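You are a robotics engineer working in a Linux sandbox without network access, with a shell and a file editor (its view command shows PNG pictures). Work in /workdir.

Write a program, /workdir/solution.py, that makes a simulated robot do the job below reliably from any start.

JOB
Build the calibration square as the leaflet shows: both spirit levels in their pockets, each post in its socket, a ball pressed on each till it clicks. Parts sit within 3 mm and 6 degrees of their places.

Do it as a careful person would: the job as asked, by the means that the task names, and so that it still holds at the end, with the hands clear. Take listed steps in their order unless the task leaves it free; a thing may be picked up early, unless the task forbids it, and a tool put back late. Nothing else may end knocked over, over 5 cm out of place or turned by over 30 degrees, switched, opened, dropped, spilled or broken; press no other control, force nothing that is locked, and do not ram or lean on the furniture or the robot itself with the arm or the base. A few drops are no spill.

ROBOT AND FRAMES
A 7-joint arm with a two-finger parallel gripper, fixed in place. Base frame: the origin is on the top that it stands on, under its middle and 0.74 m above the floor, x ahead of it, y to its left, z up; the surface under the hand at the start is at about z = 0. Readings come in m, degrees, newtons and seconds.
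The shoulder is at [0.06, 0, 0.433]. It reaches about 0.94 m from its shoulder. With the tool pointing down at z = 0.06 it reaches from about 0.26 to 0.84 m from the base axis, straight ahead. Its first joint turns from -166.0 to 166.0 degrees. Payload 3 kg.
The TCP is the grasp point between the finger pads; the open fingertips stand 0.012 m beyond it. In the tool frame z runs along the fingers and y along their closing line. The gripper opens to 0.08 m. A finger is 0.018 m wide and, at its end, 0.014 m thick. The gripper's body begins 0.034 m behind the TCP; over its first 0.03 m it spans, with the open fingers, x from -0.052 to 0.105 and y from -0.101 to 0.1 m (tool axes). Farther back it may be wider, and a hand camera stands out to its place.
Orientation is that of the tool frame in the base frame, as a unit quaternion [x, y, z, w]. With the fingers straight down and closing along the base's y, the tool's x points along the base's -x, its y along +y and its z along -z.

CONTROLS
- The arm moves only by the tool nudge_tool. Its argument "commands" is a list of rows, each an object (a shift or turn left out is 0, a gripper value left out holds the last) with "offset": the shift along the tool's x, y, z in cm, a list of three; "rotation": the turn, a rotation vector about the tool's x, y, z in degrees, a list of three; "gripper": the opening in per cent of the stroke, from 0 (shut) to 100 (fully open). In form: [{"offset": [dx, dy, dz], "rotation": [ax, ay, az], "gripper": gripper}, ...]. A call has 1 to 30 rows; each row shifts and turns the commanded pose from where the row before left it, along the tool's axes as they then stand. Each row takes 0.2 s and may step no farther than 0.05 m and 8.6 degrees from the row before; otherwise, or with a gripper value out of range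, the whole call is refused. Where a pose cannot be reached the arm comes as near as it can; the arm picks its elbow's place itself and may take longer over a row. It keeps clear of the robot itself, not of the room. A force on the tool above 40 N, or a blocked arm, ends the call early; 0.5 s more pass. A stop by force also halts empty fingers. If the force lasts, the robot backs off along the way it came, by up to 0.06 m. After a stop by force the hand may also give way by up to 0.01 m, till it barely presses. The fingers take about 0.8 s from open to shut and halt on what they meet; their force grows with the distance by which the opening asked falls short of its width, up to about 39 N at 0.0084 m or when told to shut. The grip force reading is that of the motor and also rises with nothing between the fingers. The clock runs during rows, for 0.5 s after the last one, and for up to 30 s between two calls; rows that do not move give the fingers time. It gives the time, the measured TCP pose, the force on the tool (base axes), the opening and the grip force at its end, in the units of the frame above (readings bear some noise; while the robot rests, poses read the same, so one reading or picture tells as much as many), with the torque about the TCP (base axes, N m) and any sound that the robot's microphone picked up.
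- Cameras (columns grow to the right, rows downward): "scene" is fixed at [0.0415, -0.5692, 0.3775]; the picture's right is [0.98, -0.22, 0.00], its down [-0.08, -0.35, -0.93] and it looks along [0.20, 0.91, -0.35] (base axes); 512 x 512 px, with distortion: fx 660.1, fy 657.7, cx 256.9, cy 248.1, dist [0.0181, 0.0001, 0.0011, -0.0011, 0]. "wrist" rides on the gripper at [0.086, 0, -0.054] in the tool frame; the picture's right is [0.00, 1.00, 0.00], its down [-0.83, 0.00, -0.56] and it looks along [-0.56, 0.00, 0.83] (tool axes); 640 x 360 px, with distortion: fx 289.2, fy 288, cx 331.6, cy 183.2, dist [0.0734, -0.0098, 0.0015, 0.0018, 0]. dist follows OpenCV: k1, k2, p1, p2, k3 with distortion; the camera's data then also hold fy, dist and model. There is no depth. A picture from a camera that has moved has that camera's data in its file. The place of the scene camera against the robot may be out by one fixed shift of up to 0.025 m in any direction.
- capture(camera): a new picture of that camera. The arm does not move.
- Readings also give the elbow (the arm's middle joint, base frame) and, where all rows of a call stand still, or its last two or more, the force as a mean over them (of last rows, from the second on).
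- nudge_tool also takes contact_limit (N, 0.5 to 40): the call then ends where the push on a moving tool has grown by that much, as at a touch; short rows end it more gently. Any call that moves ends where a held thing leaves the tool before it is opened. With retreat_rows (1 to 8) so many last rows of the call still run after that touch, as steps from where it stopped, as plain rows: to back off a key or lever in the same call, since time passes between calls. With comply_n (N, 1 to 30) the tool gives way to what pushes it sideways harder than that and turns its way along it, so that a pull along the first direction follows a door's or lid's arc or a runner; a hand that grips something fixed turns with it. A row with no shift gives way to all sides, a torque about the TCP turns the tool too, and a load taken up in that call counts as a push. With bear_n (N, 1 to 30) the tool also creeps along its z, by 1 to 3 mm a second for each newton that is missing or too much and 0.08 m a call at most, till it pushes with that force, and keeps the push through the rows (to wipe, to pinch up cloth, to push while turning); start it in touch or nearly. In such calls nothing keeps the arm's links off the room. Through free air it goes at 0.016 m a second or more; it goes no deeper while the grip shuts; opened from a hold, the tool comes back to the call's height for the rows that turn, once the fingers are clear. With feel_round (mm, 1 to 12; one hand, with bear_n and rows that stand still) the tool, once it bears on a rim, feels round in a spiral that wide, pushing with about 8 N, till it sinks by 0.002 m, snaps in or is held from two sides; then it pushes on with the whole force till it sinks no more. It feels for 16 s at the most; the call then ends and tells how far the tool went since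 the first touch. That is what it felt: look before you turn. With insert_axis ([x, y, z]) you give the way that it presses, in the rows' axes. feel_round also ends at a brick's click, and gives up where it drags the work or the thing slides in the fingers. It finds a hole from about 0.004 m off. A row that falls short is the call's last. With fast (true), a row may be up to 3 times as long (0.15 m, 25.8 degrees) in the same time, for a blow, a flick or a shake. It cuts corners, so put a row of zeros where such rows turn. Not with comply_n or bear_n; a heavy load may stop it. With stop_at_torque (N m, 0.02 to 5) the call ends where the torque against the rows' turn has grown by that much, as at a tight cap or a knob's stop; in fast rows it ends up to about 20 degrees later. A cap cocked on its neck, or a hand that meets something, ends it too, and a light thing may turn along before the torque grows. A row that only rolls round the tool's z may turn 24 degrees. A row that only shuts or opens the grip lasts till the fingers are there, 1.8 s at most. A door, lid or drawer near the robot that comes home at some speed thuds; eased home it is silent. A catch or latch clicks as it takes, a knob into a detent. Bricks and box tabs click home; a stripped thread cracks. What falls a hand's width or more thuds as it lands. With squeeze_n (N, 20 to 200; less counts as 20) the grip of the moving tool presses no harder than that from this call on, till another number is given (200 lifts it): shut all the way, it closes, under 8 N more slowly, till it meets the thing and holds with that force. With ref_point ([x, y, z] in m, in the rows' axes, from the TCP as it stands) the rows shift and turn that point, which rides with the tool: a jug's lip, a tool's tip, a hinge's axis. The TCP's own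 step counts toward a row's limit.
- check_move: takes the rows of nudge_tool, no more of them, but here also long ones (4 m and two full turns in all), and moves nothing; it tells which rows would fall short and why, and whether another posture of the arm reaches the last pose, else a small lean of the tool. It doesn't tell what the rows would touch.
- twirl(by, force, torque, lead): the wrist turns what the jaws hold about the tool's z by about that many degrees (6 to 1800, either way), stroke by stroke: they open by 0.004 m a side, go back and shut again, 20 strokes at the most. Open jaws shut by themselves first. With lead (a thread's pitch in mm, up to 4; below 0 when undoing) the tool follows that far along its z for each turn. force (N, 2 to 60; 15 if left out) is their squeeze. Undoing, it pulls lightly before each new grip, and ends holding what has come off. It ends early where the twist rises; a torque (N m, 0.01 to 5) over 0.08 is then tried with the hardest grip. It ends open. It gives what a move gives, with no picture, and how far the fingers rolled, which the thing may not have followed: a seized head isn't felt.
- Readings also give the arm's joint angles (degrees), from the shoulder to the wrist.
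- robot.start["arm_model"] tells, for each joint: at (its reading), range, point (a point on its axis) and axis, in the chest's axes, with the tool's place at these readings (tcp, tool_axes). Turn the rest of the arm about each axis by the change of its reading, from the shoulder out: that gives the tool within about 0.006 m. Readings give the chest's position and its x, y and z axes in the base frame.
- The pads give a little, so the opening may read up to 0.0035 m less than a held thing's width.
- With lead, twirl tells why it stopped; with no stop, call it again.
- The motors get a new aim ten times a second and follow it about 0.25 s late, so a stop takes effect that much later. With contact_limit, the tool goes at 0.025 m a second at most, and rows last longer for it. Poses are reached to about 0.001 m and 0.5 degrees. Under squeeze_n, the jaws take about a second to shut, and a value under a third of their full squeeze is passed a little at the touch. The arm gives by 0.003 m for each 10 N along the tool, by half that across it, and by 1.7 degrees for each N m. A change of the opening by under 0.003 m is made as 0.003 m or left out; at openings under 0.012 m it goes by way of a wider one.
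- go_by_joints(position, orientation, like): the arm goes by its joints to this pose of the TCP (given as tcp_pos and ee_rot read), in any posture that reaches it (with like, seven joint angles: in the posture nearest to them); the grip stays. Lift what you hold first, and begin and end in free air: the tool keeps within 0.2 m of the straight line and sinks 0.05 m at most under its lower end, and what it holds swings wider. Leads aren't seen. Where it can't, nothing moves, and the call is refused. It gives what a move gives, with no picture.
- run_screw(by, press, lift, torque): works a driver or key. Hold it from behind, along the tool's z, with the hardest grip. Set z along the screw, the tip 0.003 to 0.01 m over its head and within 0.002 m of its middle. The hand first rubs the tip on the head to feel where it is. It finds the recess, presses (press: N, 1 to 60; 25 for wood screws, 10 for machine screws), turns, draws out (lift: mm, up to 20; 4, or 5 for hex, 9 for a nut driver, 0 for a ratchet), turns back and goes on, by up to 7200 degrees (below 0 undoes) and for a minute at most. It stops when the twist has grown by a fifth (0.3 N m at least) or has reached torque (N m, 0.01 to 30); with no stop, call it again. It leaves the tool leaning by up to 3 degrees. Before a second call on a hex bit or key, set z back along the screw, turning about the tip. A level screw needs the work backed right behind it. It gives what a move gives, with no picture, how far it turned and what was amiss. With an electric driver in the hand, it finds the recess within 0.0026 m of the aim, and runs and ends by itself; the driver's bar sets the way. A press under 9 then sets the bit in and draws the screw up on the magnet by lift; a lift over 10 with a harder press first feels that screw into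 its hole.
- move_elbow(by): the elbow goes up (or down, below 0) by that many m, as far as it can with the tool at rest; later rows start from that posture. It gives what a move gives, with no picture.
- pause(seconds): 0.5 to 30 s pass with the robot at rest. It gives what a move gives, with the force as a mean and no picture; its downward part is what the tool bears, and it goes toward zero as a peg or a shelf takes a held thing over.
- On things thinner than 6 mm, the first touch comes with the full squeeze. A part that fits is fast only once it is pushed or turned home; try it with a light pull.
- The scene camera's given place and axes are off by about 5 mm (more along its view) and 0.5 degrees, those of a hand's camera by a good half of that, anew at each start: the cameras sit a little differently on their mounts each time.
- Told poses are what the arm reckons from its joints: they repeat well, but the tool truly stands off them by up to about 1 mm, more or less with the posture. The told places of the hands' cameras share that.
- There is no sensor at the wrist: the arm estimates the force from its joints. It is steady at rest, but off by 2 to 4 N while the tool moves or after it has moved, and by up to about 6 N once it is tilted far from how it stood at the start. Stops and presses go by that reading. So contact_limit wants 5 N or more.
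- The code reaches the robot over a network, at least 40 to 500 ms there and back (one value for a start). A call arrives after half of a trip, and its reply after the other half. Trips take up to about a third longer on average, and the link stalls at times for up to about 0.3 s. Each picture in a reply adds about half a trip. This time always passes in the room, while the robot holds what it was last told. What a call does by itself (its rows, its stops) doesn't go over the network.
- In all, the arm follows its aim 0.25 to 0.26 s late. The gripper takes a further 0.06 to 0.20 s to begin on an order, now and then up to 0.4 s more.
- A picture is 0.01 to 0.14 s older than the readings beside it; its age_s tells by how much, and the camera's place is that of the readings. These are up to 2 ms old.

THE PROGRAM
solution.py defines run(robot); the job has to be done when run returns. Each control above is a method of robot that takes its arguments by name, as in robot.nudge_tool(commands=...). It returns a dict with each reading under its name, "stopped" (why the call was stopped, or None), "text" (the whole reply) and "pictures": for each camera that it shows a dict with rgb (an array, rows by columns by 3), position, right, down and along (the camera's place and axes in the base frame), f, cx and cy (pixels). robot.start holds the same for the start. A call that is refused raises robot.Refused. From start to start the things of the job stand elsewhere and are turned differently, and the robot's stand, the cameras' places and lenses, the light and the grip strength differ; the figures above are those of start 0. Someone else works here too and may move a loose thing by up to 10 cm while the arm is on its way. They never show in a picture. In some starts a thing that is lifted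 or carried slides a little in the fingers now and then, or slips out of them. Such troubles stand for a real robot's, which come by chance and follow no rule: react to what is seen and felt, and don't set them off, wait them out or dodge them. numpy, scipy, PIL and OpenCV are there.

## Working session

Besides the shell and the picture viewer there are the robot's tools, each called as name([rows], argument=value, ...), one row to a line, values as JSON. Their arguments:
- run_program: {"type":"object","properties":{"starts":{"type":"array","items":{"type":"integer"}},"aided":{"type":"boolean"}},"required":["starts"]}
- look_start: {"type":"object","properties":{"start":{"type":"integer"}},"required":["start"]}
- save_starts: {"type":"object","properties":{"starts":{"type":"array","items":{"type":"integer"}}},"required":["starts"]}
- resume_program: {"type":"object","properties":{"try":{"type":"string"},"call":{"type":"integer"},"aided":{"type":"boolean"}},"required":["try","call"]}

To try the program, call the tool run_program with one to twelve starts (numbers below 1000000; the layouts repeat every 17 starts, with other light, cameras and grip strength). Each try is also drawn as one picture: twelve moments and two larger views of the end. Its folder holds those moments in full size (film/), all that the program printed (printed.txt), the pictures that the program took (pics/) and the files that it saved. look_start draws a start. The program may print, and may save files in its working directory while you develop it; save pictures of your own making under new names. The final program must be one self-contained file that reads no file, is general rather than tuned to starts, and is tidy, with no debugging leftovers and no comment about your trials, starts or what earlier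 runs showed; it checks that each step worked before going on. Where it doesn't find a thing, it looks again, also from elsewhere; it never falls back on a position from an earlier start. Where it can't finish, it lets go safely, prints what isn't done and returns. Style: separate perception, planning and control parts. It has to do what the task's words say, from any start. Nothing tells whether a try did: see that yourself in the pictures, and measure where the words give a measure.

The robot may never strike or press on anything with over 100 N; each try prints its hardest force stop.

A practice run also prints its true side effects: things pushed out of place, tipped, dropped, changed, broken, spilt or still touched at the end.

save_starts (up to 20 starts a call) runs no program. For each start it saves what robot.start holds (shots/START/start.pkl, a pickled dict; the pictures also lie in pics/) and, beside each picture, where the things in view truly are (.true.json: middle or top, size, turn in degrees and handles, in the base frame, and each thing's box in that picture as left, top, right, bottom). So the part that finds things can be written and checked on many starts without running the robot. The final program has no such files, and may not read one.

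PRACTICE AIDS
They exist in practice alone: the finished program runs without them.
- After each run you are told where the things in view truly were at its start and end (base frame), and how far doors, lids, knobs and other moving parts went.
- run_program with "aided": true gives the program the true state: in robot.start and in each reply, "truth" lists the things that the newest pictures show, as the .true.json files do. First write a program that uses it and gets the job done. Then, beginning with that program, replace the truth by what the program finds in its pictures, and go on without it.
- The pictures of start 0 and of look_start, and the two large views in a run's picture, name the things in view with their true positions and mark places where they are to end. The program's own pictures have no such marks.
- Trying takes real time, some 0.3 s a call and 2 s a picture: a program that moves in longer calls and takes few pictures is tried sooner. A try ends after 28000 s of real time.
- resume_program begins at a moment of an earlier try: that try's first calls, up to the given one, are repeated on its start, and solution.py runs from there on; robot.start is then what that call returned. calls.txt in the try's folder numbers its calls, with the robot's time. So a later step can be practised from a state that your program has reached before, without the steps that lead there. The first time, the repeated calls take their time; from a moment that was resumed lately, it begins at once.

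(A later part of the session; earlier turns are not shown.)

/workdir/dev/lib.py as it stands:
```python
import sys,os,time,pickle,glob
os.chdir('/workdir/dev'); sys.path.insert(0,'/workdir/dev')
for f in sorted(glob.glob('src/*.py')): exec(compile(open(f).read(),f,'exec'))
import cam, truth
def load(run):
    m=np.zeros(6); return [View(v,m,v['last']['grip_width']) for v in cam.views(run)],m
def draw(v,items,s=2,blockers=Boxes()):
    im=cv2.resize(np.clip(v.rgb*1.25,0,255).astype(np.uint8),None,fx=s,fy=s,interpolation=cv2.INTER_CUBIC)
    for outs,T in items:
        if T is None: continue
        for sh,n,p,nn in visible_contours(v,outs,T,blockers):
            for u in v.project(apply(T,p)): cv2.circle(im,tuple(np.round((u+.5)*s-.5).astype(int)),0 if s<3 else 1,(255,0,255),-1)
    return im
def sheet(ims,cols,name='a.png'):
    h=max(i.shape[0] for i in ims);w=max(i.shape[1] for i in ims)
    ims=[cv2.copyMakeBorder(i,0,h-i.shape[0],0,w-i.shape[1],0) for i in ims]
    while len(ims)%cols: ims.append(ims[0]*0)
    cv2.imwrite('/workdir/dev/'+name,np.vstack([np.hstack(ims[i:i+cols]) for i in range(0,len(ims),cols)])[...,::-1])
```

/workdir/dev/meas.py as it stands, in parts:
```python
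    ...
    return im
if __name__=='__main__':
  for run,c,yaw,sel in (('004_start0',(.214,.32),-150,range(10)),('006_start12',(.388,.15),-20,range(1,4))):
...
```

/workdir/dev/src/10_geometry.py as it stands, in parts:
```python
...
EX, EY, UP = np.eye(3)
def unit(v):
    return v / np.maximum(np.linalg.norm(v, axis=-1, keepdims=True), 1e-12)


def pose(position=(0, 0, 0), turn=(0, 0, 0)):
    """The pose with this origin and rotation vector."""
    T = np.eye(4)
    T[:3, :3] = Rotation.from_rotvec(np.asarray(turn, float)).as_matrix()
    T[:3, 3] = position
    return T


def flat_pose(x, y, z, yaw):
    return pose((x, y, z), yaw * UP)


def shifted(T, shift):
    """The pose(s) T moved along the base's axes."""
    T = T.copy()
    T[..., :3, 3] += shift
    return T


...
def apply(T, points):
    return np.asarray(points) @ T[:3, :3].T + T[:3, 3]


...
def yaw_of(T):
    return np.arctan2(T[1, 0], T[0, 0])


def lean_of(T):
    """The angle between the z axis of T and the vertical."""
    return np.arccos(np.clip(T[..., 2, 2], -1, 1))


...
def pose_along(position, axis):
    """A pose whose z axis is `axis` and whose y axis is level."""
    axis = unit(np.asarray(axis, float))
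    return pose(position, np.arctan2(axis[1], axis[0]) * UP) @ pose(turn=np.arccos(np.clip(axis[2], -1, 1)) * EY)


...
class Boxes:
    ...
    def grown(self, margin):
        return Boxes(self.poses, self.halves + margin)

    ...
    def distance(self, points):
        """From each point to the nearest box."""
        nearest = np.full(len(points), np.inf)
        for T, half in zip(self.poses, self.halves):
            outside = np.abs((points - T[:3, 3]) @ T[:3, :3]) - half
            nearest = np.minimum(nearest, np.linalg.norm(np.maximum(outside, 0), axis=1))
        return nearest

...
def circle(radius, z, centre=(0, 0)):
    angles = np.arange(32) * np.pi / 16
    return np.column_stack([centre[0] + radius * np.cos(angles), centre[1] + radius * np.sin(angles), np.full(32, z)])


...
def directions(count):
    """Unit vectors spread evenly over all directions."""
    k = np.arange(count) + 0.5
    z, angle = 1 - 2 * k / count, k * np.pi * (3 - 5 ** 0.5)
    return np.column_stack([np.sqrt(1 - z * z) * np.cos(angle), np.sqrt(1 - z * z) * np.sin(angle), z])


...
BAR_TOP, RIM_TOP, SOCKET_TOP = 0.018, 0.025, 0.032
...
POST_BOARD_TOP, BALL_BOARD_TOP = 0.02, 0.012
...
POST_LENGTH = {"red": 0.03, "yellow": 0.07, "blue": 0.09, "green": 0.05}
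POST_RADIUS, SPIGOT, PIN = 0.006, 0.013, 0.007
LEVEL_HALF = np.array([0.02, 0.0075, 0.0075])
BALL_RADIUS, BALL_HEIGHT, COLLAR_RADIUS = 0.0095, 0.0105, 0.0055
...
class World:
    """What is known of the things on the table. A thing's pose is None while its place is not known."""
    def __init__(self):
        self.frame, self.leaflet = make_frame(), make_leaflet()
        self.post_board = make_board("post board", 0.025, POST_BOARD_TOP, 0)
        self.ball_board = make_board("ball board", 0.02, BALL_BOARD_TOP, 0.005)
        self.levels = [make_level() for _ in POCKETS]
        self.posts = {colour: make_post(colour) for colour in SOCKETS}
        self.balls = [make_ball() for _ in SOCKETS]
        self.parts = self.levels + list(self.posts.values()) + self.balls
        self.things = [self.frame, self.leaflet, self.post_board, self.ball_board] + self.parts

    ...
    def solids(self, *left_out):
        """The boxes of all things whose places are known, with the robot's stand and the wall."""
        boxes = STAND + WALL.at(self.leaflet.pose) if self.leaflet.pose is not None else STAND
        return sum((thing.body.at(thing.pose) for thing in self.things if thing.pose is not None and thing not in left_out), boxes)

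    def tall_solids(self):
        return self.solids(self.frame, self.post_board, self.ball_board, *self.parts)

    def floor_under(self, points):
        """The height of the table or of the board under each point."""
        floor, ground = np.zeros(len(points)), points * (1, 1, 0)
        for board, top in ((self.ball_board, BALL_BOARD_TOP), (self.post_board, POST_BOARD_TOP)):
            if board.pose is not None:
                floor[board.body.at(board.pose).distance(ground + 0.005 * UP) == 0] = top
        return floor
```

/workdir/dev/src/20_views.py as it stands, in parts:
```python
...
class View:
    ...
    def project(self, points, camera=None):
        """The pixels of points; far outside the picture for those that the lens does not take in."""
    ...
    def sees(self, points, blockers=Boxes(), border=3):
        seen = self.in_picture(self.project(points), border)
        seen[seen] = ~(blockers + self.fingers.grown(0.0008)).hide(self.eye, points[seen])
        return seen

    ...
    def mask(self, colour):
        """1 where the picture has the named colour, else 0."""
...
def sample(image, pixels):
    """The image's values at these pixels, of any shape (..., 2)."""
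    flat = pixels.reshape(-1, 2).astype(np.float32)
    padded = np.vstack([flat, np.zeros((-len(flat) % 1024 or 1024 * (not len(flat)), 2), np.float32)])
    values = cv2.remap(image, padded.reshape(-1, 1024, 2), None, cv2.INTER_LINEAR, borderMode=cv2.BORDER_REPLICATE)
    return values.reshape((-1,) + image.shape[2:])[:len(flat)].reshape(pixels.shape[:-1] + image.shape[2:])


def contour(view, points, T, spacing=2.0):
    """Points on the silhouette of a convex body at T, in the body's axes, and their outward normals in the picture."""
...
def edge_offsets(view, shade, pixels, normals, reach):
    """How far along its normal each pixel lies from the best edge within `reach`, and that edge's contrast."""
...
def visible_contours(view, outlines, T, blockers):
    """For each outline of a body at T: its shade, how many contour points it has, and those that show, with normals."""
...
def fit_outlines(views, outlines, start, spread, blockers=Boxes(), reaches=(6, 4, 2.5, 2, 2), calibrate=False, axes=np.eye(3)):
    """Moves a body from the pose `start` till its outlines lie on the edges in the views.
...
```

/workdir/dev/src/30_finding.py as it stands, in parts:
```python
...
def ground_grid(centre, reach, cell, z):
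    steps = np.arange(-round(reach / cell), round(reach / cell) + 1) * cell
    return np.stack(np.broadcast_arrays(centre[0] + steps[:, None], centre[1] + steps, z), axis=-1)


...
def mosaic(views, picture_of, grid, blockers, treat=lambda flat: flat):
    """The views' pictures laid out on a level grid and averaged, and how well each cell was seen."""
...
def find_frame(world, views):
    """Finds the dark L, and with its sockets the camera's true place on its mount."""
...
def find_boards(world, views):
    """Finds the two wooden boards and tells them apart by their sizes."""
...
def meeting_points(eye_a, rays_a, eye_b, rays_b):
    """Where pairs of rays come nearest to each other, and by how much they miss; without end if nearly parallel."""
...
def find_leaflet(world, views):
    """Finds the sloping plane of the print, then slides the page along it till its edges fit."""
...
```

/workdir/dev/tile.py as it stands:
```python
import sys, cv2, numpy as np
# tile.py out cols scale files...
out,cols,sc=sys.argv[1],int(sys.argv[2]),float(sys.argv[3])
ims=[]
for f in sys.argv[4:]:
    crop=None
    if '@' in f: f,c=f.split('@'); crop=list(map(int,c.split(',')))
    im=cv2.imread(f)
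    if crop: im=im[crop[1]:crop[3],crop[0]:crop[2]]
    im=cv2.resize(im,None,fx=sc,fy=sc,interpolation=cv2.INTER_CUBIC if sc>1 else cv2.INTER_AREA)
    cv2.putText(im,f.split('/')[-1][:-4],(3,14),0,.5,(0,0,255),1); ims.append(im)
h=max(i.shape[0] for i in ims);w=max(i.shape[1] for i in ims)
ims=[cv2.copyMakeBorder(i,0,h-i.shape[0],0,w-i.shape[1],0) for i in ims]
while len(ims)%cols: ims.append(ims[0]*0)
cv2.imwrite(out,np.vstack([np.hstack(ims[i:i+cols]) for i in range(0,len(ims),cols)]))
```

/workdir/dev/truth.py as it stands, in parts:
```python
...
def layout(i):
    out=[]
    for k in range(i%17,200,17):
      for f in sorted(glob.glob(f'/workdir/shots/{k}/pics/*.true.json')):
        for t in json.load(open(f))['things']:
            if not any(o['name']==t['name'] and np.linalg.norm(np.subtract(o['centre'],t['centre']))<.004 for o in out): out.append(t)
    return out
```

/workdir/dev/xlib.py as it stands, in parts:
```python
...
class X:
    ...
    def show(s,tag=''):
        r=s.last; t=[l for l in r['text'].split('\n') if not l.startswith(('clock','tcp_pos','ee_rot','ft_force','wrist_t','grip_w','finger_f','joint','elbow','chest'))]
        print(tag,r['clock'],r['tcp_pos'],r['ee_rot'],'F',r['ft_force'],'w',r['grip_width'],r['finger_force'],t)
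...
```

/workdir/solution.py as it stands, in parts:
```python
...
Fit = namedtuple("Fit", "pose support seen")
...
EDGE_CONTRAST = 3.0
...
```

```bash
cd /workdir/dev; sed -i 's/BALL_BOARD_TOP, 0.005)/BALL_BOARD_TOP, 0.006)/' src/10_geometry.py; cat > src/32_parts.py <<'E'
# ----- Finding the parts -----

WELL_SEEN = 0.5


def blob_rays(view, colour):
    """The rays through the middles of the patches of one colour."""
    _, _, stats, middles = cv2.connectedComponentsWithStats(view.mask(colour).astype(np.uint8))
    middles = middles[1:][stats[1:, cv2.CC_STAT_AREA] >= 8]
    return view.rays(middles) if len(middles) else np.zeros((0, 3))


def coloured_spots(views, colour, blockers):
    """Places near the table that show a colour in two views or more, those seen most often first."""
    rays, points = [(view.eye, blob_rays(view, colour)) for view in views], [np.zeros((0, 3))]
    for (eye_a, rays_a), (eye_b, rays_b) in combinations(rays, 2):
        meeting, miss = meeting_points(eye_a, rays_a[:, None], eye_b, rays_b[None])
        points.append(meeting[(miss < 0.008) & (meeting[..., 2] > -0.008) & (meeting[..., 2] < 0.15)])
    points, spots = np.vstack(points), []
    points = points[blockers.distance(points) > 0.012]
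    while len(points) and len(spots) < 8:
        close = np.linalg.norm(points[:, None] - points, axis=2) < 0.014
        group = close[close.sum(1).argmax()]
        spots.append(np.median(points[group], axis=0))
        points = points[~group]
    return spots


def colour_fill(views, part, poses, blockers):
    """For each pose, the share of the part's core that shows its colour."""
    ends = ((-0.017, 0, 0), (0.017, 0, 0)) if part.kind == "level" else (0.002 * UP, (POST_LENGTH[part.colour] - 0.002) * UP)
    core = np.array([apply(T, np.linspace(*ends, 12)) for T in poses])
    hits = seen = 0.0
    for view in views:
        shown = view.sees(core.reshape(-1, 3), blockers).reshape(core.shape[:2])
        hits = hits + (shown * sample(view.mask(part.colour), view.project(core))).sum(1)
        seen = seen + shown.sum(1)
    return hits / (seen + 2)


def resting_pose(world, part, T):
    """The nearest pose in which the part can rest, and how far it may be from that; T itself if there is none."""
    x, y, z = T[:3, 3]
    floor, lean = world.floor_under(T[None, :3, 3])[0], lean_of(T)
    if part.kind == "post" and lean < np.radians(10):
        heights = np.array([SPIGOT, POST_BOARD_TOP, SOCKET_TOP])
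        return pose((x, y, heights[np.abs(heights - z).argmin()])), [0.004, 0.004, 0.001, 0.012, 0.012, 0]
    if part.kind == "post" and abs(lean - np.pi / 2) < np.radians(6) and abs(z - floor - POST_RADIUS) < 0.005:
        return pose_along((x, y, floor + POST_RADIUS), T[:3, 2] * (1, 1, 0)), [0.004, 0.004, 0.001, 0.01, 0.01, 0.1]
    if part.kind == "level" and abs(T[2, 0]) < 0.15 and abs(z - floor - LEVEL_HALF[2]) < 0.004:
        roll = np.round(np.arctan2(T[2, 1], T[2, 2]) / (np.pi / 2)) * np.pi / 2
        return flat_pose(x, y, floor + LEVEL_HALF[2], yaw_of(T)) @ pose(turn=roll * EX), [0.004, 0.004, 0.001, 0, 0, 0.1]
    if part.kind == "ball":
        rests = abs(z - floor - BALL_HEIGHT) < 0.004
        return shifted(T, rests * (floor + BALL_HEIGHT - z) * UP), [0.004, 0.004, 0.001 if rests else 0.004, 0, 0, 0]
    return T, [0.004, 0.004, 0.004, 0.1, 0.1, 0.1]


def fit_part(world, part, views, guess, reaches=(6, 4, 2.5, 2)):
    """The part's pose near `guess`, at rest on what lies under it."""
    start, spread = resting_pose(world, part, guess)
    return fit_outlines(views, part.outlines[:1], start, spread, world.solids(part).grown(-0.001), reaches)


def fit_coloured(world, part, views, spot):
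    """The best fit of a level or a post whose middle is near `spot`."""
    blockers = world.solids(part).grown(-0.001)
    if part.kind == "level":
        poses = [pose_along(spot, axis) @ pose(turn=-np.pi / 2 * EY) for axis in directions(400)[:220]]
    else:
        poses = [pose_along(spot, axis) @ pose(-POST_LENGTH[part.colour] / 2 * UP) for axis in [UP, *directions(1200)[:620]]]
    fill = colour_fill(views, part, poses, blockers)
    if fill.max() < 0.4:
        return Fit(poses[0], 0.0, 0.0)
    free = fit_outlines(views, part.outlines[:1], poses[fill.argmax()], [0.006] * 3 + [0.15] * 3, blockers, (7, 5, 3))
    T = free.pose
    if part.kind == "level":
        T = pose_along(T[:3, 3], T[:3, 0]) @ pose(turn=-np.pi / 2 * EY)
    elif lean_of(T) > np.radians(45):
        ends = (T, T @ pose(POST_LENGTH[part.colour] * UP, np.pi * EY))
        T = max(ends, key=lambda option: outline_contrast(views, part.outlines, option, blockers))
    return fit_part(world, part, views, T, (4, 2.5, 2))


def outline_contrast(views, outlines, T, blockers):
    """The mean contrast along the outlines of a body at T, the first left out."""
    contrasts = [edge_offsets(view, shade, view.project(apply(T, points)), normals, 1.0)[1] for view in views
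                 for shade, _, points, normals in list(visible_contours(view, outlines, T, blockers))[1:] if len(points)]
    return np.minimum(np.concatenate(contrasts), 4 * EDGE_CONTRAST).mean() if contrasts else 0.0


def edge_directions(flat):
    """The edges of a laid-out picture as complex numbers whose angle is twice their direction."""
    flat = cv2.GaussianBlur(np.log(flat + 8), (0, 0), 0.6)
    slope = cv2.Sobel(flat, -1, 1, 0, scale=1 / 8) + 1j * cv2.Sobel(flat, -1, 0, 1, scale=1 / 8)
    return (slope ** 2 / (np.abs(slope) + 1e-6) / (np.abs(slope) + 0.025)).mean(2)


def round_spots(world, views):
    """Places on the table and on the boards that are ringed by edges as a ball is, the roundest first."""
    cell, spots = 0.002, []
    patch = ground_grid((0, 0), 0.02, cell, 0)
    offset = patch[..., 1] + 1j * patch[..., 0]
    ring = np.exp(-((np.abs(offset) - BALL_RADIUS - 0.0005) / 0.002) ** 2)
    kernel = ring * np.exp(2j * np.angle(offset)) / ring.sum()
    levels = [(world.frame.pose, 0.8, 0.0), (world.ball_board.pose, 0.12, BALL_BOARD_TOP), (world.post_board.pose, 0.12, POST_BOARD_TOP)]
    for middle, reach, floor in levels:
        if middle is None:
            continue
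        grid = ground_grid(middle[:3, 3], reach, cell, floor + BALL_HEIGHT)
        edges, weights = mosaic(views, lambda view: view.rgb, grid, world.tall_solids(), edge_directions)
        roundness = sum(cv2.filter2D(take(edges).astype(np.float32), -1, take(kernel).astype(np.float32)) for take in (np.real, np.imag))
        peaks = (roundness == cv2.dilate(roundness, np.ones((9, 9)))) & (roundness > 0.13) & (weights > 0.1)
        points = grid[peaks]
        free = (world.floor_under(points) == floor) & (world.solids(world.ball_board, world.post_board).distance(points) > 0.005)
        spots += zip(roundness[peaks][free], points[free])
    return [spot for _, spot in sorted(spots, key=lambda item: -item[0])[:12]]


def best_views(views, point, blockers, count=6):
    """The views that show a point most finely."""
    showing = [view for view in views if view.sees(point[None], blockers, border=8)[0]]
    return sorted(showing, key=lambda view: np.linalg.norm(view.eye - point))[:count]


def find_parts(world, views):
    """Gives a pose to each part that has none and that two of the views show."""
    for part in world.parts:
        if part.pose is None and part.kind != "ball":
            others = [other.pose[:3, 3] for other in world.levels if other.pose is not None and part.kind == "level"]
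            spots = [spot for spot in coloured_spots(views, part.colour, world.tall_solids())
                     if all(np.linalg.norm(spot - other) > 0.018 for other in others)]
            fits = [fit_coloured(world, part, best_views(views, spot, world.tall_solids()), spot) for spot in spots[:4]]
            fits = [fit for fit in fits if fit.support > WELL_SEEN]
            part.pose = max(fits, key=lambda fit: fit.support).pose if fits else None
    wanted = [ball for ball in world.balls if ball.pose is None]
    for spot in round_spots(world, views) if wanted else []:
        showing = best_views(views, spot, world.solids().grown(-0.001))
        if wanted and len(showing) >= 2:
            fit = fit_part(world, wanted[0], showing, pose(spot), (3, 2, 1.5))
            print('     ball?', spot.round(3), len(showing), round(fit.support, 2), fit.pose[:3, 3].round(4))
            if fit.support > WELL_SEEN and world.solids(world.ball_board, world.post_board).distance(fit.pose[None, :3, 3])[0] > 0.005:
                wanted.pop(0).pose = fit.pose


E
python - <<'E'
s=open('src/32_parts.py').read()
s=s.replace("    return [spot for _, spot in sorted(spots","    print('   round',np.round(sorted([s[0] for s in spots])[::-1][:10],2))\n    return [spot for _, spot in sorted(spots")
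open('src/32_parts.py','w').write(s)
E
cat > t1.py <<'E'
from lib import *
def middle(p): return apply(p.pose,(0,0,(POST_LENGTH[p.colour]+PIN-SPIGOT)/2)) if p.kind=='post' else p.pose[:3,3]
def report(W,s):
    L=truth.layout(s)
    for p in W.parts:
        if p.pose is None: print('   ',p.name,'MISSING'); continue
        c=middle(p); o=[t for t in L if t['name'].endswith(p.name)]
        t=min(o,key=lambda t:np.linalg.norm(t['centre']-c))
        print('   ',p.name,((c-t['centre'])*1000).round(1),'lean %.1f'%np.degrees(lean_of(p.pose)),'yaw %.1f'%((np.degrees(yaw_of(p.pose))-t['yaw']+90)%180-90) if p.kind=='level' else '')
if __name__=='__main__':
  for s in (1,5,8,9):
    V,m=load(f'007_start{s}'); W=World()
    find_frame(W,V); find_leaflet(W,V); find_boards(W,V); t=time.time(); find_parts(W,V); print(s,'t %.1f'%(time.time()-t)); report(W,s)
E
python t1.py
```

```text
   round [0.42 0.37 0.36 0.34 0.32 0.29 0.29 0.28 0.27 0.26]
     ball? [-0.152  0.292  0.01 ] 2 0.38 [-0.1519  0.2917  0.0105]
     ball? [0.752 0.314 0.022] 3 0.45 [0.7532 0.3131 0.0226]
     ball? [0.534 0.332 0.01 ] 5 0.48 [0.5365 0.3295 0.0105]
     ball? [-0.174  0.358  0.01 ] 2 0.42 [-0.1775  0.3565  0.0108]
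     ball? [0.61 0.14 0.01] 5 0.56 [0.6126 0.1378 0.0105]
     ball? [0.25  0.774 0.01 ] 3 0.3 [0.2492 0.7721 0.0104]
     ball? [0.3   0.748 0.01 ] 3 0.44 [0.2995 0.7473 0.0108]
     ball? [0.77  0.308 0.022] 3 0.71 [0.7708 0.3069 0.0224]
     ball? [0.576 0.324 0.022] 5 0.47 [0.5769 0.3237 0.0224]
     ball? [0.608 0.392 0.01 ] 4 0.7 [0.6053 0.3918 0.0102]
     ball? [0.286 0.764 0.01 ] 3 0.38 [0.2852 0.7638 0.0106]
1 t 4.7
    spirit level [-0.1  0.5  0.1] lean 0.0 yaw 0.5
    spirit level [-1.2  0.7  1.7] lean 32.0 yaw -27.9
    red post [-0.7  1.3  1.1] lean 0.0 
    yellow post [-0.4  0.7 -0.4] lean 0.1 
    blue post [-0.7  0.3  0.5] lean 0.0 
    green post [-0.9  0.9  1. ] lean 0.2 
    ball [-5.4  3.8  0.5] lean 0.0 
    ball [ 4.8 -2.1  0.4] lean 0.0 
    ball [63.3 66.8  0.2] lean 0.0 
    ball MISSING
   round [0.41 0.4  0.39 0.34 0.32 0.32 0.28 0.28 0.26 0.25]
     ball? [ 0.137 -0.37   0.01 ] 4 0.88 [ 0.1351 -0.3709  0.0108]
     ball? [ 0.109 -0.272  0.01 ] 4 0.58 [ 0.1082 -0.2714  0.0106]
     ball? [ 0.361 -0.372  0.01 ] 6 0.81 [ 0.3619 -0.3732  0.0101]
     ball? [ 0.189 -0.238  0.01 ] 5 0.56 [ 0.1877 -0.2383  0.0106]
5 t 3.1
    spirit level [-0.3 -0.1  1. ] lean 0.0 yaw -0.5
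    spirit level [-0.2 -0.3  0.2] lean 0.0 yaw 0.3
    red post [ 0.5 -0.2  0.1] lean 0.0 
    yellow post [-39.1  -5.6  26.6] lean 79.0 
    blue post [-0.4 -0.1 -0.2] lean 0.5 
    green post [-0.  -0.2  0.2] lean 0.1 
    ball [2.1 0.1 0.8] lean 0.0 
    ball [ 5.2 -1.4  0.6] lean 0.0 
    ball [-1.1  1.8  1.1] lean 0.0 
    ball [ 4.7 -1.3  0.6] lean 0.0 
   round [0.6  0.39 0.37 0.36 0.36 0.32 0.27 0.25 0.25 0.25]
     ball? [ 0.709 -0.096  0.022] 6 0.99 [ 0.7072 -0.0939  0.023 ]
     ball? [ 0.819 -0.266  0.01 ] 5 0.42 [ 0.8211 -0.2687  0.0105]
     ball? [ 0.805 -0.328  0.01 ] 4 0.4 [ 0.8044 -0.3277  0.0104]
     ball? [ 0.813 -0.156  0.01 ] 6 0.54 [ 0.8172 -0.158   0.0105]
     ball? [ 0.703 -0.048  0.01 ] 6 0.76 [ 0.7025 -0.049   0.0107]
     ball? [ 0.661 -0.09   0.022] 6 0.48 [ 0.6611 -0.0885  0.0221]
8 t 4.2
    spirit level [ 0.8  0.7 -0.4] lean 0.0 yaw -0.5
    spirit level [-0.4 -1.3 -1.8] lean 71.3 yaw 49.4
    red post [0.4 0.7 1.1] lean 0.0 
    yellow post [ 1.   0.8 -0.8] lean 0.3 
    blue post [1.3 0.2 0.5] lean 0.1 
    green post [0.9 0.3 0.7] lean 0.1 
    ball [0.2 0.1 1. ] lean 0.0 
    ball [-4.8  4.   0.5] lean 0.0 
    ball [0.5 2.  0.7] lean 0.0 
    ball MISSING
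   round [0.58 0.53 0.48 0.43 0.43 0.42 0.4  0.4  0.39 0.38]
     ball? [ 0.682 -0.092  0.01 ] 2 0.57 [ 0.6818 -0.0921  0.0105]
     ball? [ 0.258 -0.072  0.01 ] 3 0.43 [ 0.2573 -0.0719  0.0103]
     ball? [0.398 0.024 0.01 ] 5 0.73 [0.3975 0.0244 0.011 ]
     ball? [0.738 0.116 0.01 ] 2 0.47 [0.7368 0.1163 0.0106]
9 t 2.4
    spirit level [1.1 0.6 0.8] lean 0.0 yaw 0.4
    spirit level [195.9 165.4  58.1] lean 57.6 yaw 51.5
    red post [ 7.   1.2 -1.4] lean 16.6 
    yellow post MISSING
    blue post [ 16.5   3.3 -29.3] lean 23.4 
    green post [2.5 1.9 0.9] lean 0.1 
    ball [  99.8 -155.1    0.5] lean 0.0 
    ball [ 2.5 -0.6  1. ] lean 0.0 
    ball MISSING
    ball MISSING
```

```bash
cd /workdir/dev; cat > t2.py <<'E'
from lib import *
ims=[]
for s in (1,5,8,9):
    V,m=load(f'007_start{s}'); W=World(); find_frame(W,V); find_leaflet(W,V)
    for t in truth.layout(s):
        if t['name']!='marker ball': continue
        c=np.array(t['centre'])+[0,0,.0005]; row=[]
        for v in best_views(V,c,W.tall_solids(),6):
            u=v.project(c[None])[0]; M=np.array([[4,0,70-4*u[0]],[0,4,70-4*u[1]]])
            im=cv2.warpAffine(np.clip(v.rgb*1.3,0,255).astype(np.uint8),M,(140,140),flags=cv2.INTER_CUBIC)
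            p,n=contour(v,BALL_RADIUS*directions(900),pose(c))
            for w in v.project(p+c)[::2]: cv2.circle(im,tuple(np.round(M@[*w,1]).astype(int)),0,(255,0,0),-1)
            row.append(im)
        ims+=row+[np.zeros((140,140,3),np.uint8)]*(6-len(row))
sheet(ims,12)
E
python t2.py; python tile.py b.png 3 1 $(ls ../runs/007_start9/pics/*wrist.png| head -9)
```

```text
(no output)
```

View /workdir/dev/a.png

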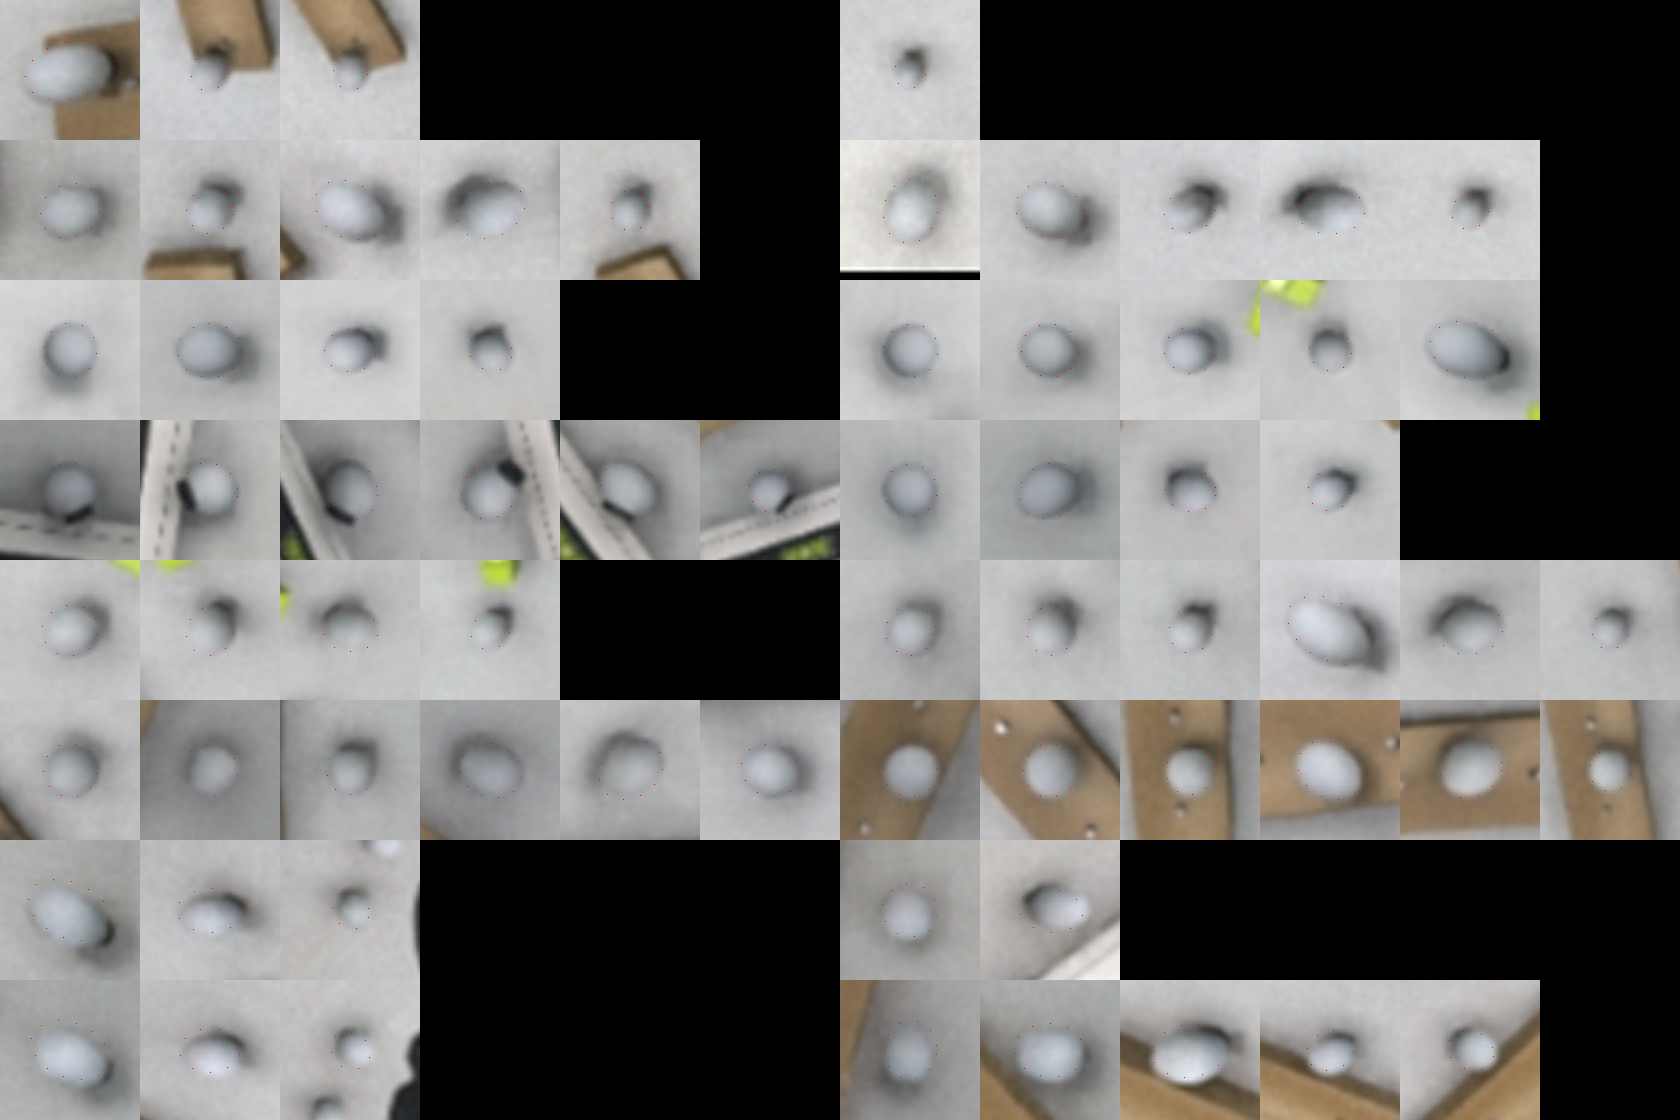

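View /workdir/dev/b.png

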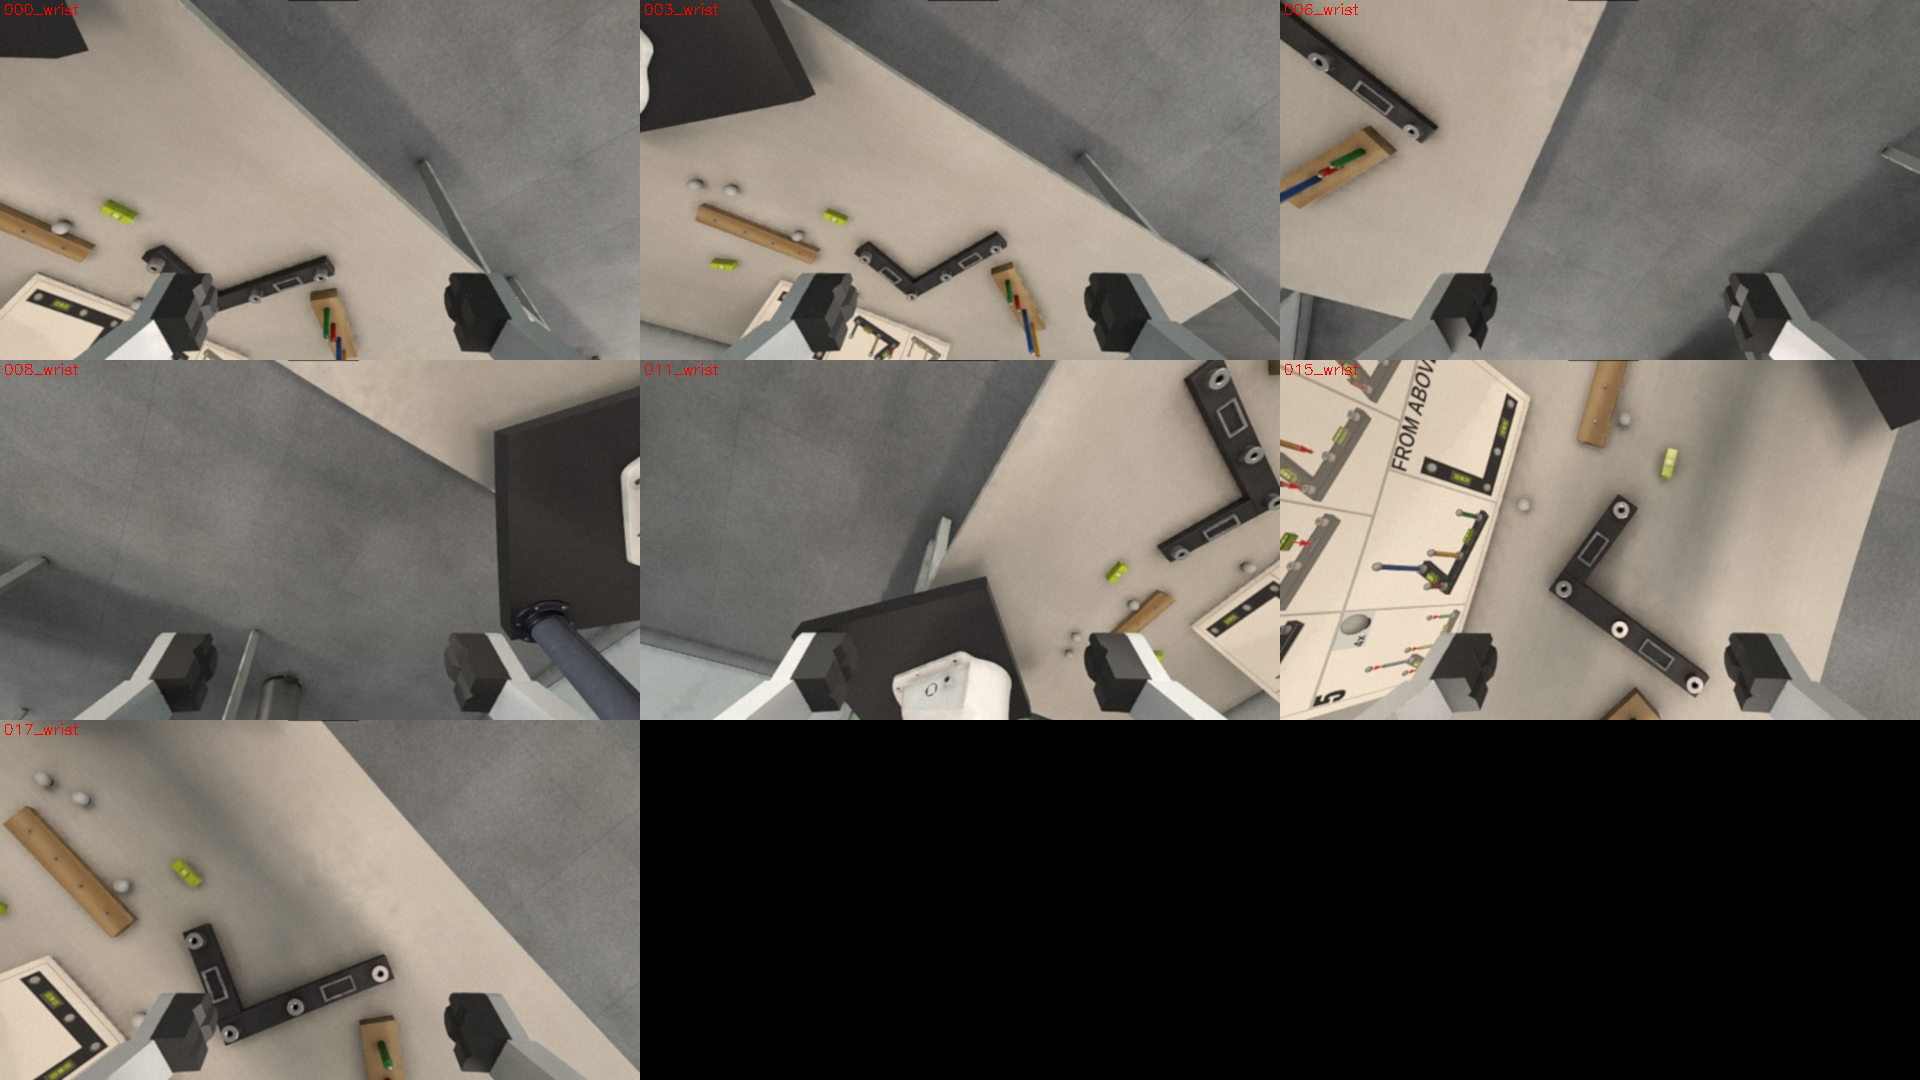

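```bash
cd /workdir/dev; cat > t2.py <<'E'
from lib import *
g=np.linspace(-2.2,2.2,45); U,Vv=[a.ravel() for a in np.meshgrid(g,-g)]
ins=U*U+Vv*Vv<1; A=[];B=[];P={}
for run,s in (('007_start1',1),('007_start5',5),('007_start8',8),('006_start12',12),('004_start0',0)):
    V,m=load(run); W=World(); find_frame(W,V[:10]); find_leaflet(W,V[:10])
    if s==12: V=V[:28]
    for t in truth.layout(s):
        if t['name']!='marker ball' or t['centre'][2]>.015 or t['tilt']: continue
        c=np.array(t['centre'])+[0,0,.0005]
        for v in best_views(V,c,W.tall_solids(),20):
            ray=unit(c-v.eye); right=unit(np.cross(ray,UP)); up=np.cross(right,ray)
            pts=c+BALL_RADIUS*(U[:,None]*right+Vv[:,None]*up); rgb=sample(v.rgb,v.project(pts))
            nz=Vv*up[2]-np.sqrt(np.maximum(1-U*U-Vv*Vv,0))*ray[2]
            gr=pts+ray*(pts[:,2:]/-ray[2]); d=np.linalg.norm(gr-c,axis=1)/BALL_RADIUS
            bg=np.median(rgb[d>2.3],0); rel=rgb/bg
            k=U*U+Vv*Vv<.7; A.append(np.c_[nz[k],rel[k]]); k=U*U+Vv*Vv>1.3; B.append(np.c_[d[k],rel[k]])
            P.setdefault(int(np.degrees(np.arcsin(-ray[2]))//12),[]).append(rel.reshape(45,45,3))
A=np.vstack(A);B=np.vstack(B)
for x in np.arange(-.4,1,.2): k=(A[:,0]>x)&(A[:,0]<x+.2); print('nz %.1f'%(x+.1),k.sum(),np.median(A[k,1:],0),A[k,2].std())
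for x in np.arange(1.1,3,.2): k=(B[:,0]>x)&(B[:,0]<x+.2); print('d %.1f'%(x+.1),k.sum(),np.median(B[k,1:],0),B[k,2].std())
print({k:len(v) for k,v in P.items()})
sheet([cv2.resize(np.clip(np.median(P[k],0)*200,0,255).astype(np.uint8),None,fx=4,fy=4) for k in sorted(P)],7)
E
python t2.py
```

```text
nz -0.3 830 [0.586  0.6001 0.5986] 0.11904348871924351
nz -0.1 1806 [0.6671 0.6819 0.6847] 0.11640145201526098
nz 0.1 2764 [0.7457 0.7631 0.7695] 0.1215117757748387
nz 0.3 3655 [0.8222 0.8376 0.8471] 0.12459812601380182
nz 0.5 4490 [0.8875 0.904  0.9188] 0.1269233052656416
nz 0.7 5323 [0.961  0.976  0.9949] 0.11507258049784937
nz 0.9 6110 [0.9946 1.0079 1.0321] 0.08593385991537766
d 1.2 1468 [0.4986 0.5077 0.5041] 0.1735294473357738
d 1.4 6172 [0.6775 0.6846 0.6856] 0.14717784379791693
d 1.6 8805 [0.8084 0.8117 0.811 ] 0.12564684668314108
d 1.8 12041 [0.8915 0.8924 0.8909] 0.09987412960900906
d 2.0 13982 [0.9356 0.9354 0.9334] 0.09189967999530173
d 2.2 16818 [0.9628 0.9626 0.9608] 0.0912044507482317
d 2.4 17652 [0.9783 0.9781 0.9773] 0.09997839803563181
d 2.6 14602 [0.9877 0.9873 0.987 ] 0.10580136003514157
d 2.8 11315 [0.9939 0.9934 0.9931] 0.11077363523221527
d 3.0 9248 [0.9981 0.9974 0.9969] 0.11773480793566382
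{2: 62, 5: 10, 3: 18, 4: 15, 6: 4, 1: 5}
```

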